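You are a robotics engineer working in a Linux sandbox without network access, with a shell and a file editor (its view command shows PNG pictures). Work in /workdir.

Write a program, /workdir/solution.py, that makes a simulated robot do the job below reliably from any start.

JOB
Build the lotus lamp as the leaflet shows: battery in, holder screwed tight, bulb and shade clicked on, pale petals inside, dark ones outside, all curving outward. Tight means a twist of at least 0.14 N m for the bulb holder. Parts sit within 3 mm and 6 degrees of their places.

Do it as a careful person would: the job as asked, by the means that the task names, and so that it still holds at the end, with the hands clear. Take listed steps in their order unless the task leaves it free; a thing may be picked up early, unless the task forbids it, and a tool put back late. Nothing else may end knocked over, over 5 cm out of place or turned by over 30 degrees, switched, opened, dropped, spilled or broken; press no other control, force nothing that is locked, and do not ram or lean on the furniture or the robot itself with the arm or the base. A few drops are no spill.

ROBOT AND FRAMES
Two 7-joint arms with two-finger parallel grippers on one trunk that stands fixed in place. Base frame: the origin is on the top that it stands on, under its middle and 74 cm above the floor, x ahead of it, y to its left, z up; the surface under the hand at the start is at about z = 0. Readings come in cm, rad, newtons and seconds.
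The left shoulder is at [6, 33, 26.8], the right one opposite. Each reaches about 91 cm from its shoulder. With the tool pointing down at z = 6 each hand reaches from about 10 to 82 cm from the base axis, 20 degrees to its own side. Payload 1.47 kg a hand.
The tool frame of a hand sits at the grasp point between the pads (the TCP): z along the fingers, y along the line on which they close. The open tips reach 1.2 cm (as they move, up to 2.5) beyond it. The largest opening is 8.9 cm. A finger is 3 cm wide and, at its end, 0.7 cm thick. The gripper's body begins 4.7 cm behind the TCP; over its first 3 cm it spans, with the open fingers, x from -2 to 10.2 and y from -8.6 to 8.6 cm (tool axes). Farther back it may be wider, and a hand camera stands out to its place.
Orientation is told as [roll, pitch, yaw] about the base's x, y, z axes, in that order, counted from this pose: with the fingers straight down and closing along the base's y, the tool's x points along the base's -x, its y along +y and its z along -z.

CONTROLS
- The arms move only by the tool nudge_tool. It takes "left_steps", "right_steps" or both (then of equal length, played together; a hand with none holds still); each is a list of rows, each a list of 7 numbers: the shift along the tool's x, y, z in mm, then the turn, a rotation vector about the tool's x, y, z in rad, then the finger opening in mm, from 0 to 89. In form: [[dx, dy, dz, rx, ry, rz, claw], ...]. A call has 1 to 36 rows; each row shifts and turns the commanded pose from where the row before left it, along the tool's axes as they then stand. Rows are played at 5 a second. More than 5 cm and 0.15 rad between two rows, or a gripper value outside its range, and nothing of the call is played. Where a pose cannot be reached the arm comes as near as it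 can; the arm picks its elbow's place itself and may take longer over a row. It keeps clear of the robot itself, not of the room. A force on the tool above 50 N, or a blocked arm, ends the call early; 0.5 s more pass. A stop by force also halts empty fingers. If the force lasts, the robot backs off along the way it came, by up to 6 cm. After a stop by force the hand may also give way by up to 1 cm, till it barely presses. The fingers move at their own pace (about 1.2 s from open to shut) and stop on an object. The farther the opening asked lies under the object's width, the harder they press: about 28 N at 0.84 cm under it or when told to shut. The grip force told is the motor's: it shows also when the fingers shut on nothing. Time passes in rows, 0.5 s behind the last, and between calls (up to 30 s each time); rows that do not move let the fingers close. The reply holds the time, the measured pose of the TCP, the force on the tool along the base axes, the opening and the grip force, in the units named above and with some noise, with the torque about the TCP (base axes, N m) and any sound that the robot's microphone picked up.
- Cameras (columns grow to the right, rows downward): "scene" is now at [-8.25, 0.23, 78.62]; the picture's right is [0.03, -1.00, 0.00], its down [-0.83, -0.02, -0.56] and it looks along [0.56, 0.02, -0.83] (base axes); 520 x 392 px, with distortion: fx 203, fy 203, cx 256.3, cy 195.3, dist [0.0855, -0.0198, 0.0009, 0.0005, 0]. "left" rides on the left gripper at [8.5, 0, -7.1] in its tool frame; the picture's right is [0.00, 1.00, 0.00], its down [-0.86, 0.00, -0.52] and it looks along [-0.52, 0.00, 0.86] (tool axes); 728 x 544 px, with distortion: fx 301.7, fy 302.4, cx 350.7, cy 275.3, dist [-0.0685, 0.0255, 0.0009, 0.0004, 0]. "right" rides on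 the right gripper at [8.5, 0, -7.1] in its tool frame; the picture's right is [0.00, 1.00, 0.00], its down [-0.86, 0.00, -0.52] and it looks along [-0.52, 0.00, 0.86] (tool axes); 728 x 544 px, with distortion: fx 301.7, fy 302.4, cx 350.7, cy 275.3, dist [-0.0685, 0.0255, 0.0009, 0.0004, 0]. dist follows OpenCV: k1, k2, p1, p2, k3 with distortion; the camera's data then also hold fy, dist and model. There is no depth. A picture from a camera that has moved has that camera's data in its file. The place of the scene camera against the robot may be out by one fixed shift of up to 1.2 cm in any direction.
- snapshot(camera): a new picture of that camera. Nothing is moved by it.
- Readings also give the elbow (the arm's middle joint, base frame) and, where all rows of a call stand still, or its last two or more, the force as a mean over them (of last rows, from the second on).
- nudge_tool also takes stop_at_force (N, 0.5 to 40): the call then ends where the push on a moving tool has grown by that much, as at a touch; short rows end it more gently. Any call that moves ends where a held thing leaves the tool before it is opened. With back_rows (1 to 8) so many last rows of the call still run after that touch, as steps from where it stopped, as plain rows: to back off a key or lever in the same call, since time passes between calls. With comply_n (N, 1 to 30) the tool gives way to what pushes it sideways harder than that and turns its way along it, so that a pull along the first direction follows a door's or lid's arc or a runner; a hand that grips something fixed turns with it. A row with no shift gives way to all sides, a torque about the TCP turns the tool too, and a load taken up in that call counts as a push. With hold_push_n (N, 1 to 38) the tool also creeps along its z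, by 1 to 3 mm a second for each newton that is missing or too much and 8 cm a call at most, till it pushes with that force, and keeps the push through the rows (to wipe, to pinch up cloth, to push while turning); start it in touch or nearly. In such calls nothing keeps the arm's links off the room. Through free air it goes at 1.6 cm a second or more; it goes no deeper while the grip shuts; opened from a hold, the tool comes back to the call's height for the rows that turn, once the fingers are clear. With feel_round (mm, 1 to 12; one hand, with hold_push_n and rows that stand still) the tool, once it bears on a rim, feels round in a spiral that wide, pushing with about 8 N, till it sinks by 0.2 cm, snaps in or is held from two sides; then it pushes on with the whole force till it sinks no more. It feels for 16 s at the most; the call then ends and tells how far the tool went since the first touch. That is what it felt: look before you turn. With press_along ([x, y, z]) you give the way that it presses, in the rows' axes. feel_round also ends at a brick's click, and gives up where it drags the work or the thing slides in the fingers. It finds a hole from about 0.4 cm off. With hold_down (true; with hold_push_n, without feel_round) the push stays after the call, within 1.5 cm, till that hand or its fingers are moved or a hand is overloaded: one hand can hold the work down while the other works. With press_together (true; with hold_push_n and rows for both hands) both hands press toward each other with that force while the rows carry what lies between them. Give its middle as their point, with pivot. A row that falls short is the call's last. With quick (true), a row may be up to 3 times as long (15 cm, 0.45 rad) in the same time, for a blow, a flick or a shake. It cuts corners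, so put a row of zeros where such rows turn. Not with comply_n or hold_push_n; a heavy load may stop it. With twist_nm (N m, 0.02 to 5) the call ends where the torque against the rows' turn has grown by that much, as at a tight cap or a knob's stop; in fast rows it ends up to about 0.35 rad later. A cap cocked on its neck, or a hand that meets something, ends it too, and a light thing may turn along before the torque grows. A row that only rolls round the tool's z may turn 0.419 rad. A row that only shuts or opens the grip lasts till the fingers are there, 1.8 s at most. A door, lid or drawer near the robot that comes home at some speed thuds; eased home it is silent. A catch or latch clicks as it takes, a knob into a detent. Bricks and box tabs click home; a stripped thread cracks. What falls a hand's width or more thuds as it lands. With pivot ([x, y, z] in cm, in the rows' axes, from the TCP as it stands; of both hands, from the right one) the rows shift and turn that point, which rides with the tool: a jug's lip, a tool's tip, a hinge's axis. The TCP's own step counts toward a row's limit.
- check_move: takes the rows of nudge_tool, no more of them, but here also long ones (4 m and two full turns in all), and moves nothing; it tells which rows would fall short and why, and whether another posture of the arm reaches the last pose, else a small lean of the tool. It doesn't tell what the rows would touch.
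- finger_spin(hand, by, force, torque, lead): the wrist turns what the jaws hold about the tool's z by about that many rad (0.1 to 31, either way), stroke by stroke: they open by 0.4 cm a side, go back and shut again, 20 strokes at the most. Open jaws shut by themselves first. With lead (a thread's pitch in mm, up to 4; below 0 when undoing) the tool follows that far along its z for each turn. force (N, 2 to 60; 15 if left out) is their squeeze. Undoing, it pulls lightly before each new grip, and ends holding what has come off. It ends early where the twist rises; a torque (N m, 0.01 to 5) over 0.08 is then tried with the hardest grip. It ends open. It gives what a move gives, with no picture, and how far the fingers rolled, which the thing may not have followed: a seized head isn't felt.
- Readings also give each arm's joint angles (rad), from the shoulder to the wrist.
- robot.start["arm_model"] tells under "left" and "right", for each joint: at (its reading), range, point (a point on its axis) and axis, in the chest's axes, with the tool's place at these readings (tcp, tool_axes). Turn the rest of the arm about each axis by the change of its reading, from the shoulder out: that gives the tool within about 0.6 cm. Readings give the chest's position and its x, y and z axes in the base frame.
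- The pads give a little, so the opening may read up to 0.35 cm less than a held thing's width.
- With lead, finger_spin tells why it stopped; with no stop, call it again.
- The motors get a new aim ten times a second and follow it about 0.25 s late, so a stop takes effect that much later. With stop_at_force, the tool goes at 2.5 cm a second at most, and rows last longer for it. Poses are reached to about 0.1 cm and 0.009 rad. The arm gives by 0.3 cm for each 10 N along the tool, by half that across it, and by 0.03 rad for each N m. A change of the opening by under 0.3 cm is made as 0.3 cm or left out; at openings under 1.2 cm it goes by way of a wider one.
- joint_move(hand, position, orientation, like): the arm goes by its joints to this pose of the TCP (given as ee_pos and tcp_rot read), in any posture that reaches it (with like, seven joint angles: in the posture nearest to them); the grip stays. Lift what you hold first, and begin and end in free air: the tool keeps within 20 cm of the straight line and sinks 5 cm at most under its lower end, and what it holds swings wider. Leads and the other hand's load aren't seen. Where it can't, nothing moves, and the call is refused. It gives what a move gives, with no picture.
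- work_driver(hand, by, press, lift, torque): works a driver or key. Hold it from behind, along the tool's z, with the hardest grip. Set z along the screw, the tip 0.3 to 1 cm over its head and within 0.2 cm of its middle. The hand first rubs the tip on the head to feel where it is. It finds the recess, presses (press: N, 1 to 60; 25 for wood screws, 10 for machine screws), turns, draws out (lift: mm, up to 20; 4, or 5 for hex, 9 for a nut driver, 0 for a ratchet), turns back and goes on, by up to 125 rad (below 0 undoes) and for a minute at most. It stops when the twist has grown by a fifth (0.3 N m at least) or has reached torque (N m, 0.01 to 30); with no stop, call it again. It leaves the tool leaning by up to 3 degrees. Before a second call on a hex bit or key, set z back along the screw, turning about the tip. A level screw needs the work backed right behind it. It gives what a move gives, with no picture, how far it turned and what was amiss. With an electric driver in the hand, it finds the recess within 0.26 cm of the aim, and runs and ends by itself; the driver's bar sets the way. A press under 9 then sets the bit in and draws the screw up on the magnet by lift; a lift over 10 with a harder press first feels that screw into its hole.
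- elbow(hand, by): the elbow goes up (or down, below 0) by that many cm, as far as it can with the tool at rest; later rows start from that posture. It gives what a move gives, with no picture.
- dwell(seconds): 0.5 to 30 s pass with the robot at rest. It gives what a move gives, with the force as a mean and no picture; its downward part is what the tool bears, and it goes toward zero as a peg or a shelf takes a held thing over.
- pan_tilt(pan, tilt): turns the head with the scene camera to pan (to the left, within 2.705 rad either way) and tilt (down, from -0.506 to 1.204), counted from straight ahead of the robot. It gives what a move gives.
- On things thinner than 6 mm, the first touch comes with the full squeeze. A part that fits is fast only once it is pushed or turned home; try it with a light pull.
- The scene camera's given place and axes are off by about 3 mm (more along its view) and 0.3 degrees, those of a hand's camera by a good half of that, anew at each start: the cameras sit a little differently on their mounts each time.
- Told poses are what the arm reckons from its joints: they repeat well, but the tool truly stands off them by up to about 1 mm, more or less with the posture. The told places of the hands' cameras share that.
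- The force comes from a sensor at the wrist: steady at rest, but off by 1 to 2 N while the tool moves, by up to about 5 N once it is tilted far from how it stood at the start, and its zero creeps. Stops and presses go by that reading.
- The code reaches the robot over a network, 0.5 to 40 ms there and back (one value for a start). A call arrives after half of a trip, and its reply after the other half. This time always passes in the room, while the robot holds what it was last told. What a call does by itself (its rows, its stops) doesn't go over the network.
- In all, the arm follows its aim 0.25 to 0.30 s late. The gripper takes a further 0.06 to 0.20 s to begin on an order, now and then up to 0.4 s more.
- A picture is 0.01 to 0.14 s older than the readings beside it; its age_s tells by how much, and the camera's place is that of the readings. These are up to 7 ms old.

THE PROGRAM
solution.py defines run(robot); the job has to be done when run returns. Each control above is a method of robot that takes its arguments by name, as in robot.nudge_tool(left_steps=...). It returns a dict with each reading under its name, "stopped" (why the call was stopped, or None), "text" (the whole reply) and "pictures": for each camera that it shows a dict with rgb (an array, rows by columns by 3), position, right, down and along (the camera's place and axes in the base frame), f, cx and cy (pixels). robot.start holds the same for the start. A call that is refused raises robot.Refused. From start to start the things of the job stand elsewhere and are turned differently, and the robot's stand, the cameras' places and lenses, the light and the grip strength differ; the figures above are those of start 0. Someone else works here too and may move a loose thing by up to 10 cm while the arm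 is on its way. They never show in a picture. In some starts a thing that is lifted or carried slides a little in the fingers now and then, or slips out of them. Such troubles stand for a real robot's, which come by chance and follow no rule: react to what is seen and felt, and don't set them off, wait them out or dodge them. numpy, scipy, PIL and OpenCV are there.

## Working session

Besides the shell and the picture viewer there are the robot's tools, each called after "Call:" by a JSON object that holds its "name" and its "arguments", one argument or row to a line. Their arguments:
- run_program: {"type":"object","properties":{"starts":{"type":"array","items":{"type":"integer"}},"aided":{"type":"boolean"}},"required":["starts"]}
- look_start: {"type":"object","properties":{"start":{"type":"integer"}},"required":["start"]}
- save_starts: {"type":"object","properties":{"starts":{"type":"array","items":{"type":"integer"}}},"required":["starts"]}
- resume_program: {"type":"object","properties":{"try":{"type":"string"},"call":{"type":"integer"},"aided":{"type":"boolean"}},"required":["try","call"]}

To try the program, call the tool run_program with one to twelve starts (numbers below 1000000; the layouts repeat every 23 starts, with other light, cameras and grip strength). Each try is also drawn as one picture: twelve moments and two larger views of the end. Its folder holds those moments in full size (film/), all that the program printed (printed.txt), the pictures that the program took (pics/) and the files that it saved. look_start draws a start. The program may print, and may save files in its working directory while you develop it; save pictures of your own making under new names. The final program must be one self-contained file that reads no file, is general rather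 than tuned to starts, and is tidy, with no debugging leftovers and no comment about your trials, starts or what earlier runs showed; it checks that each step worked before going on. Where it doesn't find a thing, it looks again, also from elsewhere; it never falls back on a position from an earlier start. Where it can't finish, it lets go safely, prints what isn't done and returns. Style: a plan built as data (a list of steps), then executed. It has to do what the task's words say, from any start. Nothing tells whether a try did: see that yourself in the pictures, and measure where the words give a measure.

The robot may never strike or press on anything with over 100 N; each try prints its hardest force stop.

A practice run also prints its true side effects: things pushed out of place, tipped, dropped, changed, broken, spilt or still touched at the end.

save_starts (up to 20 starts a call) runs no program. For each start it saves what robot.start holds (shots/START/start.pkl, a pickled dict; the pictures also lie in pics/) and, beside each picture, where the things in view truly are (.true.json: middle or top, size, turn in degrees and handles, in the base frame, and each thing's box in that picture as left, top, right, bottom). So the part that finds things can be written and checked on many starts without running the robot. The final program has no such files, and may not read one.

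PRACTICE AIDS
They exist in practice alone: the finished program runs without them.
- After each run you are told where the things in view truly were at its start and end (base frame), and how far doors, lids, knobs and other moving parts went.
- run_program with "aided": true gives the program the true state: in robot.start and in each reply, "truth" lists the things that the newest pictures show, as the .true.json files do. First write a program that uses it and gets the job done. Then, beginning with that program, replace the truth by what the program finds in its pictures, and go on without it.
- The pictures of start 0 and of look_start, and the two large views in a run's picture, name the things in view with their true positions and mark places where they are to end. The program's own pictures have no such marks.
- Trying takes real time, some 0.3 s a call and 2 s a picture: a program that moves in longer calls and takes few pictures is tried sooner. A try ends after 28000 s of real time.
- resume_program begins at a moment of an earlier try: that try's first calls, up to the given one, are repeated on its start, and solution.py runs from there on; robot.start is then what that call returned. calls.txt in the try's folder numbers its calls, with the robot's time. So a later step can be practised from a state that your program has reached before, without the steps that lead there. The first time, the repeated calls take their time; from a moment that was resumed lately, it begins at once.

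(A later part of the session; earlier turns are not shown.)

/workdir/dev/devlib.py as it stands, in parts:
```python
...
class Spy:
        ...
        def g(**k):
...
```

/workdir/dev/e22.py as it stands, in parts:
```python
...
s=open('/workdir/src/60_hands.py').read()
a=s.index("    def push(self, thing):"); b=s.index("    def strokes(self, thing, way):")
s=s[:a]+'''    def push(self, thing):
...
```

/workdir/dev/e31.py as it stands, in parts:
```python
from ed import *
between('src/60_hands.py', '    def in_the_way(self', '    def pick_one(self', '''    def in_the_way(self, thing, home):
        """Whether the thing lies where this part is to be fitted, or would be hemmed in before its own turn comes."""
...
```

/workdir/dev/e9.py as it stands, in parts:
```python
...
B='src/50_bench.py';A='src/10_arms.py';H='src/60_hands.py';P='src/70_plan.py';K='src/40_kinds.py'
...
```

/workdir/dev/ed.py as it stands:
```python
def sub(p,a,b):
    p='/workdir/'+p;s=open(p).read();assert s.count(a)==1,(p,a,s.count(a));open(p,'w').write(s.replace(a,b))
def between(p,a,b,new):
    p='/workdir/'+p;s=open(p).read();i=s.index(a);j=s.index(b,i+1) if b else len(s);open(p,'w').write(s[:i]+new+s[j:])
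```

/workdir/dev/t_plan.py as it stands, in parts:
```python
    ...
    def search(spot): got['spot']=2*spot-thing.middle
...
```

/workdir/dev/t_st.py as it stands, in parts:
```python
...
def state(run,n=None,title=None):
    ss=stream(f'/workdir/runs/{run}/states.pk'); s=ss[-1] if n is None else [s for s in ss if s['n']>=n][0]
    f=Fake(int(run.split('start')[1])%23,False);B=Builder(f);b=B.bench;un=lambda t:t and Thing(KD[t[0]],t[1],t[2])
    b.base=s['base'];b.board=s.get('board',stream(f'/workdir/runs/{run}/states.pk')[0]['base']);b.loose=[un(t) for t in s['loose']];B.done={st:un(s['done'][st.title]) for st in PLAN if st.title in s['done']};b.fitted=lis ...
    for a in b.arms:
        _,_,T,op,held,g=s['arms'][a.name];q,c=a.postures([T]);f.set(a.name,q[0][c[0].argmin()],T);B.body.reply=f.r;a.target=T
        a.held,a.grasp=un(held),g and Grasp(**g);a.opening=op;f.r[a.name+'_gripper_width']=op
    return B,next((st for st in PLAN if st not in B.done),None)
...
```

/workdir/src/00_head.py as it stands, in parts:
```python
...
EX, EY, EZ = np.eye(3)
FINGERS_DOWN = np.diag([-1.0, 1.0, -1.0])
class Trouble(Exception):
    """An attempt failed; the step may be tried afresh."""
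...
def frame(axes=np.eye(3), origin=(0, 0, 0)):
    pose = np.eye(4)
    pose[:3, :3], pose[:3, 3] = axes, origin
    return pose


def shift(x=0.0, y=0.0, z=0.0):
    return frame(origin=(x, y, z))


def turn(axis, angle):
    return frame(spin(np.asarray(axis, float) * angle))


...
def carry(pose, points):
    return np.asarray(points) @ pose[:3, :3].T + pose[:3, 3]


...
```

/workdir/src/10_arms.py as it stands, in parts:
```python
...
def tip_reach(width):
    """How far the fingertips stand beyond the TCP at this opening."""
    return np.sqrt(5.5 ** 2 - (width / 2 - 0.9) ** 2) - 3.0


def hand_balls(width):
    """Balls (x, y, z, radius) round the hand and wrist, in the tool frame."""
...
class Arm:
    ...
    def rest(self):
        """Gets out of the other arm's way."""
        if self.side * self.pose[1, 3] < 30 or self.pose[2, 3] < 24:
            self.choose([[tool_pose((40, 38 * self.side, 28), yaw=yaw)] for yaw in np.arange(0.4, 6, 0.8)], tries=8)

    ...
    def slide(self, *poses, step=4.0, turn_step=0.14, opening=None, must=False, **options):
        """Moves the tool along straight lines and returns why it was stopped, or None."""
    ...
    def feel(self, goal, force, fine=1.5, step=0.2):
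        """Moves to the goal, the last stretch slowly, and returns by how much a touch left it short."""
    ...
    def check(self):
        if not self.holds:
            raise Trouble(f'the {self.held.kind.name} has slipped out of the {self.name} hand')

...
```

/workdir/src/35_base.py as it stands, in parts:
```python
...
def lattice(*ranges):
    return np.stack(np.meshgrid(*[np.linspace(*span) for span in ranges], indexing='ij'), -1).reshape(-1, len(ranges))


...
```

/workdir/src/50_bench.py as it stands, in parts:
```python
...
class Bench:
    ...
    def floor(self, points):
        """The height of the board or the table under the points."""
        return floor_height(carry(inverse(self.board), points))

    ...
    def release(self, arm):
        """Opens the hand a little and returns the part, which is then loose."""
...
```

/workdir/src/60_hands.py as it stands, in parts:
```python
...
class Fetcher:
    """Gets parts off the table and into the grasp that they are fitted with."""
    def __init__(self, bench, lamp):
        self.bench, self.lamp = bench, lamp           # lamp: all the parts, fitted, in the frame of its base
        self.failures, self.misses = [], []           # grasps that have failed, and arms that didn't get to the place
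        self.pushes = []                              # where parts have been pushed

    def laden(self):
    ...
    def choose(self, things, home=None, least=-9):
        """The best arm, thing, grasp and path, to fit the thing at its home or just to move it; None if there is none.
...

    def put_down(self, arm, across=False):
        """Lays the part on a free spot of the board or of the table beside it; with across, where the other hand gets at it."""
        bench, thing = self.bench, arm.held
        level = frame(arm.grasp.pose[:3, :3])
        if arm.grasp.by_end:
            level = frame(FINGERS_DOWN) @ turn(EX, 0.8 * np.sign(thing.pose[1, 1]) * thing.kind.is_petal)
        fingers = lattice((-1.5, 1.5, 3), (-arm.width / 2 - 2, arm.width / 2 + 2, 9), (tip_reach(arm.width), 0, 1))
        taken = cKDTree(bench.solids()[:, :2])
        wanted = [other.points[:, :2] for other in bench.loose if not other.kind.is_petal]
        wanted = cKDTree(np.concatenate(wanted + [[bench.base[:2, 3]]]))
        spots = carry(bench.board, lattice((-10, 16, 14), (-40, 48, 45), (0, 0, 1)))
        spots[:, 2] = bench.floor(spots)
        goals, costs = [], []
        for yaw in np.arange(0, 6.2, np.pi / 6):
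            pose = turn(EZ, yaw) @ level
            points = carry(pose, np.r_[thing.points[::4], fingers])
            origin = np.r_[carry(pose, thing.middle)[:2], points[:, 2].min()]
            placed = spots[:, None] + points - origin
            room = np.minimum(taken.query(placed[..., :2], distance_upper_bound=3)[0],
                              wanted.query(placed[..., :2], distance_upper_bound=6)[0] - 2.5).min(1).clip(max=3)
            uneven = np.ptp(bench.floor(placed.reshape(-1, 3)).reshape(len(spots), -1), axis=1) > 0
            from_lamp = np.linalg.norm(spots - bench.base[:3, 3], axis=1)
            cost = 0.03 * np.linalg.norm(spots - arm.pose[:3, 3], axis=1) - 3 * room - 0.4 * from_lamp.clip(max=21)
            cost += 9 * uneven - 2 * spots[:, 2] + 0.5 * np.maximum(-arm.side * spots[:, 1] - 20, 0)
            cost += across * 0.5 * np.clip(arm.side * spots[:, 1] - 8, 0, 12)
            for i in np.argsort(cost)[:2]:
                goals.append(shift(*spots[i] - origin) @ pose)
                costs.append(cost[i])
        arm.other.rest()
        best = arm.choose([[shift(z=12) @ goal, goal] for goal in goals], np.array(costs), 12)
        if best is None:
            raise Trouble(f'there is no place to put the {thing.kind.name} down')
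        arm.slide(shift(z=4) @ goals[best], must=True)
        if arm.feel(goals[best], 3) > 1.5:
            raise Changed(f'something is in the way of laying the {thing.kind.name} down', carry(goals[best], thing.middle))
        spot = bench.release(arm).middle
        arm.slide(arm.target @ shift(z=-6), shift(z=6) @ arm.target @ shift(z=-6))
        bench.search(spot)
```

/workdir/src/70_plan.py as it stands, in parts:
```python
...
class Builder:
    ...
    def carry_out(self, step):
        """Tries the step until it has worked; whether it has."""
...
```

```bash
cd /workdir && cat src/50_bench.py src/70_plan.py
```

```text
# ---------------------------------------------------------------------------- what is on the table

class Bench:
    """What is known of the table: the lamp's base, the loose parts and the parts that are fitted."""

    def __init__(self, body):
        self.body, self.arms = body, list(body.arms.values())
        self.board, self.base, self.loose, self.fitted = None, None, [], []
        self.surveyed, self.fresh = False, False      # fresh: nothing was touched since the last stock was taken

    def arm_for(self, spot):
        return self.body.arms['left' if spot[1] > 0 else 'right']

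    def floor(self, points):
        """The height of the board or the table under the points."""
        return floor_height(carry(inverse(self.board), points))

    def from_lamp(self, thing):
        return np.linalg.norm((thing.middle - self.base[:3, 3])[:2])

    def beside(self, thing, gap):
        """The loose parts that come nearer to the thing than this."""
        return [other for other in self.loose if other is not thing and np.linalg.norm(other.middle - thing.middle) < 14 + gap
                and cKDTree(thing.points).query(other.points)[0].min() < gap]

    def teeters(self, thing):
        """Whether the thing hangs so far over the table's edge, with so little on it, that a nudge may throw it down."""
        return (np.mean(self.floor(thing.points) < 0) > 0.12
                and sum(overlap(thing, other)[0] for other in covering(thing, self.loose)) < 0.2)

    def ahead_of(self, things):
        """The loose parts to take before these: those that lie on them, or that they might nudge off the table."""
        found, queue = [], list(things)
        for thing in queue:
            others = [] if self.teeters(thing) else covering(thing, self.loose) + list(filter(self.teeters, self.beside(thing, 1)))
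            others = [other for other in dict.fromkeys(others) if other not in found]
            found += others
            queue += others
        return found

    def fixtures(self):
        return np.r_[carry(self.board, FIXTURES), carry(self.base, BASE_POINTS)]

    def solids(self, without=None):
        """Points on all that stands or lies on the table."""
        things = [thing.points for thing in self.loose + self.fitted if thing is not without]
        return np.concatenate([self.fixtures()] + things)

    def update(self):
        """Tells the arms what to keep clear of."""
        blanket = lattice((28, 66, 20), (-48, 48, 49), (3.5, 0, 1))
        if not self.surveyed:
            blanket[np.abs(blanket[:, 1] - self.board[1, 3]) > 17, 2] = 13
        self.body.obstacles = cKDTree(np.r_[self.solids(), blanket])
        self.body.corner = carry(self.board, ROOM_CORNER)
        self.body.wood = carry(self.board, BOARD)

    def keep_high(self):
        """Keeps the arms high up and their elbows in, while nothing is known of the room."""
        self.body.obstacles = cKDTree(lattice((10, 66, 29), (-48, 48, 49), (16, 0, 1)))
        self.body.corner = np.array([-16, -54, 1.0])

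    def locate(self):
        """Finds the lamp's base and, by looking at it, how each hand camera sits and how it renders colours."""
        pictures = self.body.robot.start['pictures']
        base = find_base([View(pictures[arm.name]) for arm in self.arms])
        for y in (8, -8, 22, -22):
            if base is None:
                self.keep_high()
                arm = self.arm_for((0, y))
                view = arm.watch((45, y, 40), (45, y, 0))
                base = view and find_base([view])
        if base is None:
            raise Trouble("the lamp's base is not to be seen")
        self.board = self.base = base
        self.update()
        bases, top = [], carry(self.base, SOCKET_TOP * EZ)
        for arm in self.arms:
            arm.other.rest()
            views = [arm.watch(top + 20 * EZ - 5 * heading(angle), top, [angle + np.pi / 2])
                     for angle in arm.side * np.array([1.6, np.pi, -1.6])]
            base, arm.mount = calibrate(self.base, [view for view in views if view])
            bases.append(base)
        self.board = self.base = blend(*bases, 0.5)
        for arm, base in zip(self.arms, bases):
            arm.offset = (self.base - base)[:3, 3]
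            arm.target = shift(*arm.offset) @ arm.target

    def follow_base(self, view):
        """Corrects the place of the lamp's base, which slides when it is pushed; whether the view bears it out."""
        def moved(base):
            return [Thing(thing.kind, base @ inverse(self.base) @ thing.pose) for thing in self.fitted]

        def fit(base):
            clear = view.behind(moved(base))
            return fit_base(base, [clear], 0.2) if len(RIMS.edges(clear, RIMS, base)[0]) > 30 else (base, 0.0)

        base, support = fit(self.base)
        found = find_base([view], yaw_of(self.base)) if support < 0.6 else None
        if found is not None:
            far, clearer = fit(found)
            base, support = (far, clearer) if clearer > max(support + 0.1, 0.52) else (base, support)
        if support > 0.45:
            for thing, there in zip(self.fitted, moved(base)):
                thing.pose = there.pose
            self.base = base
            self.update()
        return support > 0.45

    def look_for_base(self):
        """Has an empty hand look at the lamp's base, from one side after another, until it is made out."""
        arm = next(arm for arm in self.arms[::-1] if not arm.held)
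        top = carry(self.base, SOCKET_TOP * EZ)
        arm.other.rest()
        for x, y, z in ((0, 0, 26), (10, 12, 19), (-6, 15, 19)):
            view = arm.watch(top + (x, y * arm.side, z), top)
            if view and self.follow_base(view):
                return

    def take_stock(self, views, centre, span, margin):
        """Notes the loose parts that the views show within the span about the centre.

        Those that were known near the rim of that field, or outside of it, are kept.
        """
        def inside(thing):
            return (np.abs(thing.middle[:2] - centre) < np.subtract(span, margin)).all()

        def merged(found):
            return found + [thing for thing in self.loose if not inside(thing) and not any(alike(thing, other) for other in found)]

        def lacking(found):
            there = merged(found) + self.fitted + [arm.held for arm in self.arms if arm.held]
            return [kind for kind in KINDS if sum(thing.kind is kind for thing in there) < kind.count]

        self.loose = merged(detect([view for view in views if view], self.board, (centre - span, centre + span), lacking,
                                   self.fitted, [thing for thing in self.loose if inside(thing)]))
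        self.fresh = self.surveyed = True
        self.update()

    def survey(self, height=30, aside=0):
        """Looks over the whole board and its surroundings, from above."""
        views = []
        for arm in self.arms[::-1]:
            arm.other.rest()
            rows = ((-7, (9, 25, 39)), (3, (33, 17, 0)), (13, (9, 25, 39)))
            for x, y in [(x, y + aside) for x, columns in rows for y in columns if y or arm.side < 0]:
                eye, spot = carry(self.board, [(x, arm.side * y, height), (1.3 * x - 1, arm.side * y, 0)])
                views.append(arm.watch(eye, spot, (-2.2, -np.pi / 2, -0.9)))
        self.take_stock(views, self.board[:2, 3] + (-1, 0), np.array([26, 55 + aside]), 0)

    def search(self, spot):
        """Looks afresh at the surroundings of the spot."""
        arm = self.arm_for(spot)
        arm = arm.other if arm.held else arm
        arm.other.rest()
        middle = np.r_[np.clip(spot[:2] - self.board[:2, 3], (-8, -42), (12, 42)) + self.board[:2, 3], 0]
        views = [arm.watch(middle + (x, y, 31), (spot[0] + x / 2, spot[1] + y / 2, 0))
                 for x, y in ((-5, -7), (5, -7), (5, 7), (-5, 7))]
        self.take_stock(views, spot[:2], np.array([19, 19]), 8)

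    def release(self, arm):
        """Opens the hand a little and returns the part, which is then loose."""
        thing = Thing(arm.held.kind, arm.pose @ arm.held.pose)
        self.loose.append(thing)
        self.fresh, arm.held = False, None
        arm.grip(arm.width + 1.2)
        self.update()
        return thing

    def before(self, view, thing):
        """The view without the tall parts that stand before the thing."""
        top, distance = thing.points[:, 2].max(), np.linalg.norm(thing.middle - view.place)
        return view.behind([other for other in self.loose + self.fitted if other is not thing
                            and other.points[:, 2].max() > top + 1
                            and np.linalg.norm(other.points - view.place, axis=1).min() < distance - 1])

    def surprising(self, view, spot):
        """Whether the view shows a petal near the spot that isn't known to be there."""
        ground = spot + lattice((-7, 7, 29), (-7, 7, 29), (0, 0, 1))
        local = carry(inverse(self.board), ground)
        pixels = view.project(ground)
        purple = (view.colours(pixels)[:, 0] > 0.35) & (sample(view.behind(self.loose + self.fitted).free, pixels) > 0)
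        purple &= (np.abs(local[:, 1]) < 51) & ((local[:, 0] > -16) | (np.abs(local[:, 1]) > 27))
        return ndimage.binary_erosion(purple.reshape(29, 29), np.ones((3, 3))).sum() > 3
# ---------------------------------------------------------------------------- the plan

@dataclass(eq=False)
class Step:
    """One part to fit. Heights are counted from its seat."""
    title: str
    kind: Kind
    seat: np.ndarray          # the part's pose when it is home, in the frame of the lamp's base
    rim: float                # the height at which it meets its place
    rest: float               # the height down to which it is lowered
    finish: str               # what is then done to it
    standoff: float = 0.0     # how far outside of its place it comes down, to pass the parts that are there


PLAN = [Step('battery in', BATTERY_KIND, shift(z=2.9), 2.3, 0.6, 'drop_in'),
        Step('holder screwed tight', HOLDER_KIND, shift(z=4.05), 2.3, 0.95, 'screw'),
        Step('bulb clicked on', BULB_KIND, shift(z=7.15), 0.8, 0.1, 'click'),
        Step('shade clicked on', SHADE_KIND, shift(z=7.0), 1.0, 0.1, 'click')]
PLAN += [Step(f'{kind.name} in socket {k + 1}', kind, SOCKETS[kind.shape][k] @ shift(z=-1.78), 1.78, 0.0, 'leave', standoff)
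         for kind, standoff in ((PALE_KIND, 0.0), (DARK_KIND, 2.0)) for k in (0, 2, 4, 6, 1, 3, 5, 7)]

ATTEMPTS = 12
TIGHT = 0.25                  # N m
PITCH = 0.2                   # of the holder's thread
LIGHT, FIRM = 3, 28           # N


class Builder:
    """Carries out the plan's steps and checks each."""

    def __init__(self, robot):
        self.body = Body(robot)
        self.bench = Bench(self.body)
        self.fetcher = Fetcher(self.bench, [Thing(step.kind, step.seat) for step in PLAN])
        self.done, self.setbacks = {}, 0              # setbacks: with the part that is in hand

    def carry_out(self, step):
        """Tries the step until it has worked; whether it has."""
        trouble, self.setbacks, self.fetcher.misses = None, 0, []
        for attempt in range(ATTEMPTS):
            try:
                if trouble:
                    self.recover(trouble, attempt)
                arm = self.fetcher.fetch(Thing(step.kind, self.bench.base @ step.seat))
                self.lower(arm, step, self.bring(arm, step))
                self.note_fitted(step, getattr(self, step.finish)(arm, step))
                return True
            except Exception as error:
                trouble = error
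                print(f'{step.title}: {trouble}')
        return False

    def note_fitted(self, step, thing):
        self.bench.loose.remove(thing)
        thing.pose = self.bench.base @ step.seat
        self.bench.fitted.append(thing)
        self.bench.update()
        self.done[step] = thing

    def stand_back(self):
        """Takes the hands back from what they are at, and returns the spots where a part was lost."""
        spots = []
        for arm in self.bench.arms:
            arm.target = arm.pose
            if arm.held and not arm.holds:
                arm.held = None
                spots.append(arm.pose[:3, 3])
        for arm in sorted(self.bench.arms, key=lambda arm: bool(arm.held)):
            if not arm.held and arm.holds:
                arm.grip(arm.width + 1.2)
            if arm.room(arm.joints[None])[0] < 1.5:
                arm.ease(arm.pose @ shift(z=-8))
        return spots

    def recover(self, trouble, attempt):
        """Gets the hands clear and finds out afresh what the trouble has put in doubt."""
        for spot in self.stand_back() + ([trouble.spot] if isinstance(trouble, Changed) else []):
            self.bench.search(spot)
        if isinstance(trouble, Missing):
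            self.bench.survey(30 + 3 * (attempt % 2), 2 * (attempt % 4) - 2)
        if isinstance(trouble, Misfit):
            self.bench.look_for_base()
        arm = self.fetcher.laden()
        self.setbacks = self.setbacks + 1 if arm else 0
        if arm and (isinstance(trouble, Awkward) or self.setbacks > 2):
            self.fetcher.put_down(arm)
            self.setbacks = 0
        elif arm and arm.grasp.by_end:
            self.fetcher.show(arm)

    def tool_over(self, arm, seat, height, standoff=0.0):
        return self.bench.base @ seat @ shift(0, standoff, height) @ inverse(arm.held.pose)

    def bring(self, arm, step):
        """Carries the part to just over its place; returns the seat, turned as suits the arm."""
        bench = self.bench
        seats = [step.seat @ turn(EZ, angle) for angle in ([0] if step.kind.is_petal else np.arange(0, 6.2, 0.5))]
        top = max([thing.points[:, 2].max() for thing in bench.fitted] + [6])
        heights = [top + 2 - step.seat[2, 3]] + [8, 5.5] * (step.standoff > 0)
        options = list(itertools.product(heights, seats))
        for least in (0.42, 0.25, 0.15):
            arm.other.rest()
            paths = [[self.tool_over(arm, seat, height, step.standoff), self.tool_over(arm, seat, 0)] for height, seat in options]
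            best = arm.choose(paths, [-0.2 * height for height, _ in options])
            if best is None:
                self.fetcher.misses.append(arm)
                raise Awkward(f'the {arm.name} hand finds no way to the lamp')
            seat, near = options[best][1], step.rim + 1.2
            if self.look_ahead(arm, least):
                arm.slide(self.tool_over(arm, seat, near, step.standoff), self.tool_over(arm, seat, near), step=2, must=True)
                if self.look_ahead(arm, least):
                    return seat
                arm.slide(self.tool_over(arm, seat, near, step.standoff), paths[best][0], step=2, must=True)
            self.fetcher.show(arm)
        raise Trouble(f'the {step.kind.name} keeps sliding in the fingers')

    def look_ahead(self, arm, least):
        """Looks at the part in hand and at the lamp below; whether the part sits as it did."""
        view, before = arm.look(), self.bench.base
        steady = arm.steady(view, least)
        self.bench.follow_base(view.behind([Thing(arm.held.kind, arm.pose @ arm.held.pose)]))
        if apart(before, self.bench.base)[0] > 1.5:
            raise Trouble('the lamp has moved')
        return steady

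    def lower(self, arm, step, seat):
        """Lets the part down into its place, feeling round for it if it lands on the rim."""
        def is_in():
            arm.check()
            x, y, z = (inverse(self.bench.base @ seat) @ arm.pose @ arm.held.pose)[:3, 3]
            return z < step.rest + 0.4 and np.hypot(x, y) < 0.55

        arm.ease(self.tool_over(arm, seat, step.rim + 0.9))
        arm.slide(self.tool_over(arm, seat, step.rim + 0.5))
        arm.bear(self.tool_over(arm, seat, step.rest - 0.45), LIGHT)
        if not is_in() and not (arm.feel_round() and is_in()):
            self.lift_out(arm, step, seat, 'does not go in')

    def lift_out(self, arm, step, seat, fault):
        """Gives up this attempt, with the part in hand and clear of the lamp."""
        arm.ease(shift(z=step.rim + 1.2) @ arm.target, 0.7)
        above = self.tool_over(arm, seat, step.rim + 1.2, step.standoff)
        arm.slide(above, shift(z=9) @ above, step=2)
        raise Misfit(f'the {step.kind.name} {fault}')

    def look_back(self, arm, thing):
        """Takes the open hand back from the part, and returns its view of it."""
        arm.ease(arm.target @ shift(z=-5))
        arm.slide(shift(z=4) @ arm.target, opening=FULL_OPEN)
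        view = arm.look()
        self.bench.follow_base(view.behind([thing]))
        return view

    def touch(self, arm, step, force):
        """Presses the part with the shut fingertips, and returns how far above its seat it then is."""
        top = self.bench.base @ step.seat @ shift(z=step.kind.shape.points[:, 2].max())
        on_top = aim(-EZ, arm.pose[:3, 0], top[:3, 3]) @ shift(z=-tip_reach(0))
        arm.slide(shift(z=step.rim + 1.2) @ on_top, step=1.5, must=True)
        arm.grip(0)
        arm.bear(shift(z=-0.8) @ on_top, force, straight=force > LIGHT)
        height = arm.pose[2, 3] - on_top[2, 3]
        arm.slide(shift(z=1) @ on_top, step=0.4)
        arm.slide(shift(z=step.rim + 3) @ on_top)
        arm.grip(step.kind.width + 2)
        return height

    def hand_on(self, arm, step, height):
        """The tool's pose, turned as it is now, in the end grasp on a round part that stands this high over its seat."""
        tips = self.bench.base @ step.seat @ shift(z=height) @ step.kind.tips
        return aim(-EZ, arm.pose[:3, 0], tips[:3, 3]) @ shift(z=-tip_reach(step.kind.width))

    def take_back(self, arm, step, thing, height, fault):
        """Takes a part that isn't fitted as it should be off its place again.

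        It returns only if a light pull shows that the part has clicked on after all.
        """
        toppled = shift(z=step.rim + step.kind.width / 2) @ turn(EY, np.pi / 2) @ shift(*-step.kind.shape.middle)
        thing.pose = self.bench.base @ step.seat @ toppled
        for _ in range(3 if height > -0.5 else 0):
            thing.pose = self.bench.base @ step.seat @ shift(z=max(height, 0))
            arm.feel(self.hand_on(arm, step, max(height, 0)), 4)
            if step.kind is HOLDER_KIND:
                self.spin(arm, -30, 3 * TIGHT)
            if not self.fetcher.squeeze(arm, step.kind, step.kind.width):
                break
            if not arm.slide(shift(z=1) @ arm.target, step=0.2, stop_at_force=5):
                self.bench.loose.remove(thing)
                arm.held = Thing(step.kind, inverse(step.kind.end_grasps()[0]))
                self.lift_out(arm, step, inverse(self.bench.base) @ self.hand_on(arm, step, 0) @ arm.held.pose, fault)
            arm.grip(step.kind.width + 2)
            if step.finish == 'click' and abs(height) < 0.4:
                self.look_back(arm, thing)
                return
        raise Changed(f'the {step.kind.name} {fault}', thing.middle)

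    def spin(self, arm, angle, torque):
        """Spins the holder on or off by about this angle; whether it was stopped by this torque."""
        reply = self.body.call('finger_spin', hand=arm.name, by=angle, force=25, torque=torque,
                               lead=10 * PITCH * np.sign(angle))
        arm.target, arm.opening = arm.pose, arm.width
        return 'torque asked' in str(reply['stopped'])

    def tighten(self, arm, stroke=2.4):
        """Turns the holder on by one stroke, the last of it in small steps; whether the wrist then feels it tight."""
        arm.slide(arm.target @ turn(EZ, min(0, arm.roll_room() - stroke - 0.6)), turn_step=0.3, must=True)
        if not self.fetcher.squeeze(arm, HOLDER_KIND, HOLDER_KIND.width):
            arm.grip(7)
            return False
        idle = arm.torque[2]
        arm.slide(arm.target @ turn(EZ, stroke) @ shift(z=PITCH * stroke / (2 * np.pi)), turn_step=0.1, twist_nm=0.1)
        for _ in range(12):
            if 0.06 < abs(arm.torque[2] - idle) < TIGHT:
                arm.slide(arm.target @ turn(EZ, 0.05))
        tight = abs(arm.torque[2] - idle) >= TIGHT
        arm.grip(7)
        return tight

    def drop_in(self, arm, step):
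        thing = self.bench.release(arm)
        self.look_back(arm, thing)
        height = self.touch(arm, step, LIGHT)
        if abs(height) > 0.3:
            self.take_back(arm, step, thing, height, 'is not at its height')
        return thing

    def screw(self, arm, step):
        thing = self.bench.release(arm)
        arm.grip(7)
        arm.ease(self.hand_on(arm, step, step.rest - 0.1))
        tight = self.spin(arm, 15.5, TIGHT) or any(self.tighten(arm) for _ in range(5))
        self.look_back(arm, thing)
        height = self.touch(arm, step, LIGHT)
        if abs(height) > 0.3 or not tight:
            self.take_back(arm, step, thing, height, 'does not come tight at its height')
        return thing

    def click(self, arm, step):
        thing, snaps = self.bench.release(arm), self.body.snaps
        self.look_back(arm, thing)
        for _ in range(3):
            height = self.touch(arm, step, FIRM)
            if self.body.snaps > snaps:
                return thing
            if abs(height) > 0.4:
                break
        self.take_back(arm, step, thing, height, 'does not click')
        return thing

    def leave(self, arm, step):
        thing = self.bench.release(arm)
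        if not self.in_place(step, [self.look_back(arm, thing)]):
            raise Changed(f'the {step.kind.name} does not stand in its socket', thing.middle)
        return thing

    def in_place(self, step, views):
        home = Thing(step.kind, self.bench.base @ step.seat)
        seen = settle(home, views, (10, 6, 4, 2, 2), (0.2, 0.05))
        return seen.support > 0.25 and filled(seen, views)[1] > 0.5 and np.linalg.norm(seen.middle - home.middle) < 0.8

    def build(self):
        self.bench.locate()
        self.bench.survey()
        for step in PLAN:
            if not self.carry_out(step):
                return

    def stand_down(self):
        """Leaves the hands empty and clear of the lamp."""
        for _ in range(3 * (self.bench.base is not None)):
            try:
                self.stand_back()
                if self.fetcher.laden():
                    self.fetcher.put_down(self.fetcher.laden())
                for arm in self.bench.arms:
                    arm.rest()
                return
            except Trouble as trouble:
                print(f'standing down: {trouble}')


def run(robot):
    builder = Builder(robot)
    try:
        builder.build()
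    except Trouble as trouble:
        print(trouble)
    builder.stand_down()
    left = [step.title for step in PLAN if step not in builder.done]
    print(f'Not done: {", ".join(left)}.' if left else 'The lamp is built.')
```

```bash
cd /workdir/dev && cat t_st.py && cat ed.py && cat log.py && grep -n -E "====|!!!!|RES drag|put_down|RES pick|RES stock" ../runs/047_start699/log.txt | cut -c1-200 | tail -40
```

```text
"""load a logged state into the fake robot"""
src=open('/workdir/dev/t_plan.py').read().split("V='v'")[0]; exec(src); V=True; G=[]
def state(run,n=None,title=None):
    ss=stream(f'/workdir/runs/{run}/states.pk'); s=ss[-1] if n is None else [s for s in ss if s['n']>=n][0]
    f=Fake(int(run.split('start')[1])%23,False);B=Builder(f);b=B.bench;un=lambda t:t and Thing(KD[t[0]],t[1],t[2])
    b.base=s['base'];b.board=s.get('board',stream(f'/workdir/runs/{run}/states.pk')[0]['base']);b.loose=[un(t) for t in s['loose']];B.done={st:un(s['done'][st.title]) for st in PLAN if st.title in s['done']};b.fitted=list(B.done.values());b.surveyed=b.fresh=True;b.update()
    for a in b.arms:
        _,_,T,op,held,g=s['arms'][a.name];q,c=a.postures([T]);f.set(a.name,q[0][c[0].argmin()],T);B.body.reply=f.r;a.target=T
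        a.held,a.grasp=un(held),g and Grasp(**g);a.opening=op;f.r[a.name+'_gripper_width']=op
    return B,next((st for st in PLAN if st not in B.done),None)
def diagnose(B,st):
    b=B.bench
    for t in b.loose:
        if t.kind is st.kind:
            gp=list(grasp_poses(t,b.floor));gs=rank_grasps(t,b.solids(t),b.floor)
            print(t.kind.name,t.middle,'axis',t.pose[:3,2],'low',t.points[:,2].min().round(2),'poses',len(gp),'ranked',len(gs),'second',sum(g.by_end or next(second_grasps(t.kind,g),None) is not None for g in gs),'covers',len(covering(t,b.loose)))
            if gs: print('   merits',np.round([g.merit for g in gs[:5]],2),'reach',[np.isfinite(a.postures([g.pose for g in gs[:60]])[1].min(1)).sum() for a in b.arms])
def sub(p,a,b):
    p='/workdir/'+p;s=open(p).read();assert s.count(a)==1,(p,a,s.count(a));open(p,'w').write(s.replace(a,b))
def between(p,a,b,new):
    p='/workdir/'+p;s=open(p).read();i=s.index(a);j=s.index(b,i+1) if b else len(s);open(p,'w').write(s[:i]+new+s[j:])

# ---- logging of the program's own findings (development only)
import os
SPY = None
def terr(thing, pose=None):
    pose = np.eye(4) if pose is None else pose
    T = pose @ thing.pose; mid = carry(T, thing.kind.shape.middle)
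    c = [t for t in SPY.truth or [] if t['name'][:4] == thing.kind.name[:4]]
    if not c: return ''
    t = min(c, key=lambda t: np.linalg.norm(mid - t['centre']))
    return f'err{mid - t["centre"]} dtilt{np.degrees(np.arccos(np.clip(T[2,2],-1,1))) - t.get("tilt", 0):.0f}' + (f' dyaw{(np.degrees(np.arctan2(T[1,0],T[0,0])) - t["yaw"] + 180) % 360 - 180:.0f}' if thing.kind.is_petal else '')
def dump(tag, **k):
    with open('things.pk', 'ab') as f: pickle.dump(dict(k, tag=tag, n=SPY.n), f)
def wrap(cls, name, before=None, after=None):
    f = getattr(cls, name)
    def g(*a, **k):
        if before: before(*a, **k)
        r = f(*a, **k)
        if after: after(r, *a, **k)
        return r
    setattr(cls, name, g)
def rv(T): return np.degrees(unspin(T[:3, :3])).round(0)
def pack(t): return t and (t.kind.name, t.pose, t.support)
def _step(s, st):
    global BUILDER
    BUILDER = s
    print(f'RES ==== {st.title} t{s.body.reply["clock"]} n{SPY.n} cpu{time.process_time():.0f}')
    save_state()
def save_state():
    s = BUILDER; b = s.bench
    with open('states.pk', 'ab') as f: pickle.dump(dict(n=SPY.n, base=b.base, board=b.board, loose=[pack(t) for t in b.loose], done={k.title: pack(t) for k, t in s.done.items()}, fresh=b.fresh,
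        arms={a.name: (a.mount, a.offset, a.target, a.opening, pack(a.held), a.grasp and a.grasp.__dict__) for a in b.arms}), f)
wrap(Builder, 'carry_out', _step)
wrap(Builder, 'bring', lambda *a: (print(f'RES bring n{SPY.n}'), save_state()))
wrap(Builder, 'recover', lambda *a: save_state())
class Enough(BaseException): pass
def _enough(s, t, attempt):
    if attempt > 5 or s.body.reply['clock'] > 2100 or attempt > 1 and 'tight' in str(t): raise Enough()
wrap(Builder, 'recover', _enough)
wrap(Builder, 'recover', lambda s, t, a: print(f'RES !!!! {type(t).__name__} {t}', '' if isinstance(t, Trouble) else 'RES EXC ' + ''.join(traceback.format_exception(t))))
wrap(Fetcher, 'pick', lambda s, arm, th, g, path: print(f'RES pick {arm.name} {th.kind.name} {th.middle} w{g.width:.1f}/{g.opening:.1f} at{inverse(g.hold)[:3,3]} tilt{np.arccos(-g.pose[2,2]):.2f} m{g.merit:.2f} end{g.by_end}'))
wrap(Fetcher, 'put_down', lambda s, arm, **k: print('RES put_down', k))
wrap(Fetcher, "push", lambda s, th: print(f'RES drag {th.kind.name} {th.middle} n{SPY.n}'), lambda r, s, th: print('RES dragged', r))
wrap(Fetcher, 'hand_over', lambda s, arm: print('RES hand_over'))
wrap(Fetcher, 'show', lambda s, arm, *a: print('RES show', a))
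wrap(Builder, 'tighten', None, lambda r, s, arm: print('RES tighten', r))
wrap(Bench, 'look_for_base', lambda s: print('RES look_for_base'))
wrap(Arm, 'feel_round', lambda s: print('RES feel_round'))
wrap(Builder, 'take_back', lambda s, *a: print('RES take_back', a[3:]))
wrap(Fetcher, 'upside_down', None, lambda r, *a: print('RES upside_down', r))
wrap(Arm, 'bear', None, lambda r, s, g, *a, **k: print(f'RES   bear {(s.pose - g)[:3, 3]} F{s.force}'))
def _stocked(r, s, views, centre, span, margin):
    print(f'RES stock {centre} {[sum(t.kind is k for t in s.loose) for k in KINDS]} cpu{time.process_time():.0f} mem{resource.getrusage(0).ru_maxrss//1024}')
    dump('stock', base=s.base, loose=[(t.kind.name, t.pose, t.support) for t in s.loose], views=[v.n for v in views if v], centre=centre, span=span)
    if not os.path.exists('found.pk'): pickle.dump((s.base, [(t.kind.name, t.pose, t.support) for t in s.loose]), open('found.pk', 'wb'))
wrap(Bench, 'take_stock', None, _stocked)
def _located(r, s):
    print('RES base', s.base[:3, 3], rv(s.base), [a.offset for a in s.arms])
    pickle.dump((s.base, {a.name: (a.mount, a.offset) for a in s.arms}), open('cal.pk', 'wb'))
wrap(Bench, 'locate', None, _located)
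_fb = Bench.follow_base
def _follow(s, view):
    b = s.base; r = _fb(s, view); print('RES base moved', (s.base - b)[:3, 3], rv(inverse(b) @ s.base), 'same' * (b is s.base)); return r
Bench.follow_base = _follow
_settle = settle
def settle(thing, views, *a, **k):
    r = _settle(thing, views, *a, **k)
    who = sys._getframe(1).f_code.co_name
    if who not in ('confirm', 'standing_petals', '<listcomp>', '<genexpr>'):
        print(f'RES   {who} s{r.support:.2f} fill{filled(r, views[-1:])[1]:.2f} d{r.middle - thing.middle} r{rv(inverse(thing.pose) @ r.pose)} {terr(r)}')
        dump(who, kind=thing.kind.name, before=thing.pose, after=r.pose, views=[v.n for v in views])
    return r
_fih = fit_in_hand
def fit_in_hand(thing, views, play):
    r = _fih(thing, views, play); fr = sys._getframe(1)
    while fr.f_code.co_name[0] == '<': fr = fr.f_back
    arm = fr.f_locals['self']
    print(f'RES   {fr.f_back.f_code.co_name}.{fr.f_code.co_name} {len(views)}v s{r.support:.2f} foot{(r.pose - thing.pose)[:3,3]} r{rv(r.pose @ inverse(thing.pose))} {terr(r, arm.pose)}')
    dump('hand', kind=thing.kind.name, before=thing.pose, after=r.pose, views=[v.n for v in views], tool=arm.pose, play=play, arm=arm.name)
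    return r
wrap(Arm, 'feel', None, lambda r, s, *a, **k: print(f'RES   feel short{r:.2f} F{s.force}'))
wrap(Builder, 'touch', None, lambda r, s, *a, **k: print(f'RES   touch height{r:.2f} snaps{s.body.snaps}'))
wrap(Builder, 'lower', None, lambda r, s, arm, st, seat: print(f'RES   lowered {(inverse(s.bench.base @ seat) @ arm.pose @ arm.held.pose)[:3,3]} F{arm.force} w{arm.width}'))
_sq = Fetcher.squeeze
def _squeeze(arm, kind, width):
    r = _sq(arm, kind, width); print(f'RES   squeeze {r} w{arm.width}/{width:.2f} g{arm.grip_force}'); return r
Fetcher.squeeze = staticmethod(_squeeze)
_run = run
START = int(os.getcwd().split('start')[-1])
RESUME = None
def load_state(b, run, n):
    f = open(f'/workdir/runs/{run}/states.pk', 'rb')
    while True:
        s = pickle.load(f)
        if s['n'] == n: break
    KD = {k.name: k for k in KINDS}; un = lambda t: t and Thing(KD[t[0]], t[1], t[2]); bench = b.bench
    bench.board = s.get('board', s['base'])
    bench.base, bench.loose, bench.fresh, bench.surveyed = s['base'], [un(t) for t in s['loose']], s['fresh'], True
    b.done = {st: un(s['done'][st.title]) for st in PLAN if st.title in s['done']}; bench.fitted = list(b.done.values())
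    for a in bench.arms:
        a.mount, a.offset, a.target, a.opening, held, g = s['arms'][a.name]; a.held, a.grasp = un(held), g and Grasp(**g)
    bench.update(); SPY.n = n
    return b
def run(robot):
    global SPY, PLAN
    SPY = robot = Spy(robot)
    PLAN = subset(PLAN)
    if RESUME:
        init = Builder.__init__
        def loaded(s, r): init(s, r); load_state(s, *RESUME)
        Builder.__init__ = loaded; Bench.locate = lambda s: None
        survey = Bench.survey
        def skip(s): Bench.survey = survey
        Bench.survey = skip
    try: _run(robot)
    except Enough: print('gave up early')
    except Exception: print('RES EXC', traceback.format_exc())
    print(f'RES end cpu{time.process_time():.0f} mem{resource.getrusage(0).ru_maxrss//1024}')
    sys.stdout = robot.out
    L = open('log.txt').read().split('\n')
    print(sum('====' in l for l in L), 'steps', sum('!!!!' in l for l in L), 'troubles', 'EXC' * any('RES EXC' in l for l in L), L[-3][:60], L[-2])
def subset(P): return P
1795:RES ==== pale petal in socket 2 t747.6 n463 cpu70
1797:RES pick right pale petal [ 51.61 -29.76   1.98] w1.9/3.3 at[0.78 1.31 0.13] tilt0.00 m1.07 endFalse
1869:RES ==== pale petal in socket 4 t800.3 n503 cpu73
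1871:RES pick right pale petal [ 49.47 -19.81   1.92] w1.7/2.5 at[-0.23  1.87 -0.57] tilt0.33 m1.05 endFalse
1943:RES ==== pale petal in socket 6 t850.2 n542 cpu74
1945:RES pick right pale petal [ 28.37 -23.69   1.16] w4.4/5.8 at[-0.    3.45  5.46] tilt0.02 m1.04 endFalse
1955:RES !!!! Changed the pale petal is not where it was 
1965:RES stock [ 28.39 -23.7 ] [0, 0, 0, 0, 2, 8] cpu76 mem243
1966:RES pick right dark petal [ 60.53 -13.19   2.22] w1.9/3.3 at[ 0.52 -1.74  0.67] tilt0.00 m1.79 endFalse
1984:RES put_down {'across': False}
2000:RES stock [58.   -6.05] [0, 0, 0, 0, 2, 8] cpu80 mem243
2001:RES pick right pale petal [ 59.51 -22.57   1.41] w1.6/3.0 at[ 0.    1.46 -0.08] tilt0.01 m2.27 endFalse
2071:RES ==== pale petal in socket 8 t959.1 n619 cpu82
2073:RES drag pale petal [ 19.91 -24.88   0.54] n620
2074:RES dragged False
2076:RES !!!! Missing no pale petal can be grasped 
2111:RES stock [42.99  1.99] [0, 0, 0, 0, 1, 8] cpu90 mem249
2113:RES pick right pale petal [ 19.94 -24.86   0.55] w1.6/3.0 at[-0.    1.49 -1.15] tilt0.30 m0.83 endFalse
2186:RES ==== dark petal in socket 1 t1047.2 n694 cpu92
2188:RES pick right dark petal [39.06 15.63  1.62] w5.4/6.8 at[0.   0.27 6.47] tilt0.03 m1.01 endFalse
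2261:RES ==== dark petal in socket 3 t1104.3 n735 cpu95
2263:RES pick right dark petal [58.8  -6.72  1.62] w1.6/3.0 at[-0.   -2.17  0.72] tilt0.05 m1.77 endFalse
2333:RES ==== dark petal in socket 5 t1156.3 n773 cpu96
2334:RES pick left dark petal [60.24 11.53  1.79] w1.6/3.0 at[ 0.   -2.17  0.79] tilt0.05 m1.77 endFalse
2415:RES ==== dark petal in socket 7 t1213.0 n820 cpu97
2417:RES pick left dark petal [43.8  32.94  3.09] w1.6/3.0 at[ 0.   -1.47  0.55] tilt0.02 m2.12 endFalse
2486:RES ==== dark petal in socket 2 t1266.5 n857 cpu99
2488:RES pick left dark petal [37.21 44.46  1.41] w1.6/3.0 at[ 0.   -2.37  0.96] tilt0.33 m1.22 endFalse
2505:RES put_down {'across': True}
2511:RES !!!! Changed something is in the way of laying the dark petal down 
2522:RES stock [ 59.95 -12.06] [0, 0, 0, 0, 0, 3] cpu101 mem249
2553:RES !!!! Awkward the right hand finds no way to the lamp 
2554:RES put_down {}
2558:RES !!!! Trouble the right hand fell short: None 
2560:RES put_down {}
2564:RES !!!! Trouble the right hand fell short: None 
2566:RES put_down {}
2570:RES !!!! Trouble the right hand fell short: None 
2572:RES put_down {}
2576:RES !!!! Trouble the right hand fell short: None 
```

```bash
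cd /workdir/dev && cat > e32.py <<'EOF'
from ed import *
F='src/60_hands.py'
sub(F,"""        self.pushes = []                              # where parts have been pushed
""","""        self.pushes, self.blocked = [], []            # where parts have been pushed, and where none could be laid down
""")
between(F,"    def put_down(self, arm, across=False):",None,'''    def put_down(self, arm, across=False):
        """Lays the part on a free spot of the board or of the table beside it; with across, where the other hand gets at it."""
        bench, thing = self.bench, arm.held
        for _ in range(3):
            goals, costs = self.free_spots(arm, across)
            arm.other.rest()
            best = arm.choose([[shift(z=12) @ goal, goal] for goal in goals], costs, 12)
            if best is None:
                break
            goal, spot = goals[best], carry(goals[best], thing.middle)
            if not arm.feel(shift(z=4) @ goal, 5, 0) and arm.feel(goal, 3) < 1.5:
                bench.release(arm)
                arm.slide(arm.target @ shift(z=-6), shift(z=6) @ arm.target @ shift(z=-6))
                bench.search(spot)
                return
            self.blocked.append(spot)
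            arm.slide(shift(z=12) @ goal, step=1.5)
            bench.search(spot)
            arm.check()
        raise Trouble(f'there is no place to put the {thing.kind.name} down')

    def free_spots(self, arm, across):
        """Tool poses that lay the part down with room for it and for the hand, and their costs."""
        bench, thing, solids = self.bench, arm.held, self.bench.solids()
        level = frame(arm.grasp.pose[:3, :3])
        if arm.grasp.by_end:
            level = frame(FINGERS_DOWN) @ turn(EX, 0.8 * np.sign(thing.pose[1, 1]) * thing.kind.is_petal)
        fingers = lattice((-1.5, 1.5, 3), (-arm.width / 2 - 2, arm.width / 2 + 2, 9), (tip_reach(arm.width), 0, 1))
        hand, taken, standing = hand_balls(arm.width + 1.2), cKDTree(solids[:, :2]), cKDTree(solids)
        wanted = [other.points[:, :2] for other in bench.loose if not other.kind.is_petal]
        wanted = cKDTree(np.concatenate(wanted + [[bench.base[:2, 3]]]))
        spots = carry(bench.board, lattice((-10, 16, 14), (-40, 48, 45), (0, 0, 1)))
        spots[:, 2] = bench.floor(spots)
        toll = 0.03 * np.linalg.norm(spots - arm.pose[:3, 3], axis=1) - 2 * spots[:, 2]
        toll -= 0.4 * np.linalg.norm(spots - bench.base[:3, 3], axis=1).clip(max=21)
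        toll += 0.5 * np.maximum(-arm.side * spots[:, 1] - 20, 0) + across * 0.5 * np.clip(arm.side * spots[:, 1] - 8, 0, 12)
        toll += sum(np.maximum(0, 12 - np.linalg.norm(spots - spot, axis=1)) for spot in self.blocked)
        goals, costs = [], []
        for yaw in np.arange(0, 6.2, np.pi / 6):
            pose = turn(EZ, yaw) @ level
            points = carry(pose, np.r_[thing.points[::4], fingers])
            moves = spots[:, None] - np.r_[carry(pose, thing.middle)[:2], points[:, 2].min()]
            placed = moves + points
            room = np.minimum(taken.query(placed[..., :2], distance_upper_bound=3)[0],
                              wanted.query(placed[..., :2], distance_upper_bound=6)[0] - 2.5).min(1).clip(max=3)
            uneven = np.ptp(bench.floor(placed.reshape(-1, 3)).reshape(len(spots), -1), axis=1) > 0
            swept = np.array([carry(shift(z=up) @ pose @ shift(z=-back), hand[:, :3]) for up in (0, 4, 8) for back in (0, 6)])
            gap = (standing.query(moves[:, None] + swept, distance_upper_bound=9)[0] - hand[:, 3]).min((1, 2))
            cost = toll - 3 * room + 9 * uneven + 8 * np.maximum(0, 1.5 - gap)
            for i in np.argsort(cost)[:2]:
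                goals.append(shift(*moves[i, 0]) @ pose)
                costs.append(cost[i])
        return goals, np.array(costs)
''')
EOF
python e32.py && cd .. && ./mk.sh src/*.py dev/devlib.py dev/log.py && cd dev && sed -n 1,60p t_plan.py | cut -c1-220
```

```text
import glob,pickle,sys,time
exec(open('/workdir/dev/off.py').read());exec(open('/workdir/dev/fake.py').read().replace('from off import *','').split("if __name__")[0])
KD={k.name:k for k in KINDS}
def layout(r): 
    b,f=pk(f'/workdir/runs/{r}/found.pk');return b,[Thing(KD[n],T,s) for n,T,s in f]
LB=[]
print_upright=lambda *a:LB.pop() if LB else .1
settle=lambda t,*a,**k:Thing(t.kind,t.pose,.8);fit_in_hand=settle;filled=lambda *a:(1,.9)
Bench.follow_base=lambda s,v:True;Bench.surprising=lambda *a:False;Bench.before=lambda s,v,t:v;View.behind=lambda s,t:s;View.balance=lambda s,b:None
def _stock(s,*a): s.fresh=s.surveyed=True;s.update()
Bench.take_stock=_stock;Arm.feel_round=lambda s:True
Arm.holds=property(lambda s:s.held is not None)
def _sq(arm,kind,width): arm.grip(width);return True
Fetcher.squeeze=staticmethod(_sq)
def _spin(s,**k): s.r=dict(s.r,stopped='torque asked');s.t+=80;return s.r
Fake.finger_spin=_spin
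_t=Builder.touch
def _touch(s,*a): _t(s,*a);s.body.snaps+=1;return 0
Builder.touch=_touch
_p=Fetcher.pick
def _pick(s,arm,thing,g,path):
    print(f'   pick {arm.name[0]} {thing.kind.name} {thing.middle.round(0)} w{g.width:.1f}/{g.opening:.1f} at {inverse(g.hold)[:3,3].round(1)} tilt {np.arccos(-g.pose[2,2]):.2f} m{g.merit:.2f} t{s.bench.body.robot.t:.0f}
    G.append(g.merit);return _p(s,arm,thing,g,path)
Fetcher.pick=_pick
_d=Fetcher.push
def _drag(s,thing):
    got={}
    def search(spot): got['spot']=2*spot-thing.middle
    s.bench.search=search;r=_d(s,thing);del s.bench.search
    print('   drag',thing.kind.name,thing.middle,r,r and got['spot']-thing.middle)
    if r:
        across=thing.pose[:3,0];level=spin(np.cross(across,unit(across*(1,1,0)))*thing.kind.is_petal)
        thing.pose=frame(level,got['spot'])@shift(*-thing.middle)@thing.pose;thing.pose[2,3]-=(thing.points[:,2]-s.bench.floor(thing.points)).min();s.bench.update()
    return r
Fetcher.push=_drag
V='v' in sys.argv
for r in sys.argv[1:]:
    if r=='v':continue
    LB[:]=[-.1,0,0,0];G=[];c0=time.process_time();n=int(r.split('start')[1]);f=Fake(n%23,False);B=Builder(f);B.bench.base,B.bench.loose=layout(r);B.bench.board=B.bench.base;B.bench.take_stock()
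    for st in PLAN:
        if not B.carry_out(st):break
    B.stand_down();print(r,len(B.done),'t',round(f.t),'calls',f.calls,'cpu',round(time.process_time()-c0),'picks',len(G),'worst merits',np.sort(G)[:4])
```

```bash
cd /workdir/dev && cat > t_59.py <<'EOF'
exec(open('/workdir/dev/t_st.py').read())
_fs=Fetcher.free_spots
def fs(s,arm,across):
    c0=time.process_time();g,c=_fs(s,arm,across);tree=cKDTree(s.bench.solids());h=hand_balls(arm.width+1.2)
    for i in np.argsort(c)[:4]:
        print('    spot',carry(g[i],arm.held.middle).round(1),'cost %.1f'%c[i],'gap %.1f'%(tree.query(carry(g[i],h[:,:3]))[0]-h[:,3]).min(),'cpu %.1f'%(time.process_time()-c0))
    return g,c
Fetcher.free_spots=fs
for run,n in (('047_start699',857),('047_start699',2553),):
    try: B,st=state(run,n)
    except IndexError: B,st=state(run)
    print(run,n,st.title,[a.held and a.held.kind.name for a in B.bench.arms])
    print(B.carry_out(st))
EOF
python t_59.py 2>&1 | cut -c1-200
```

```text
047_start699 857 dark petal in socket 2 [None, None]
   pick l dark petal [37. 44.  1.] w1.6/3.0 at [ 0.  -2.4  1. ] tilt 0.33 m1.22 t2 cpu1
    spot [ 60.  -12.1   2.4] cost -17.2 gap 3.0 cpu 2.8
    spot [ 59.9 -14.1   2.4] cost -17.2 gap 3.1 cpu 2.8
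    spot [ 59.9 -20.1   2.4] cost -17.0 gap 3.1 cpu 2.8
    spot [ 59.9 -18.1   2.4] cost -16.9 gap 1.5 cpu 2.8
   pick r dark petal [ 60. -20.   2.] w1.9/3.3 at [-0.5 -1.6  0.6] tilt 0.00 m1.89 t37 cpu5
True
047_start699 2553 dark petal in socket 2 [None, 'dark petal']
True
```

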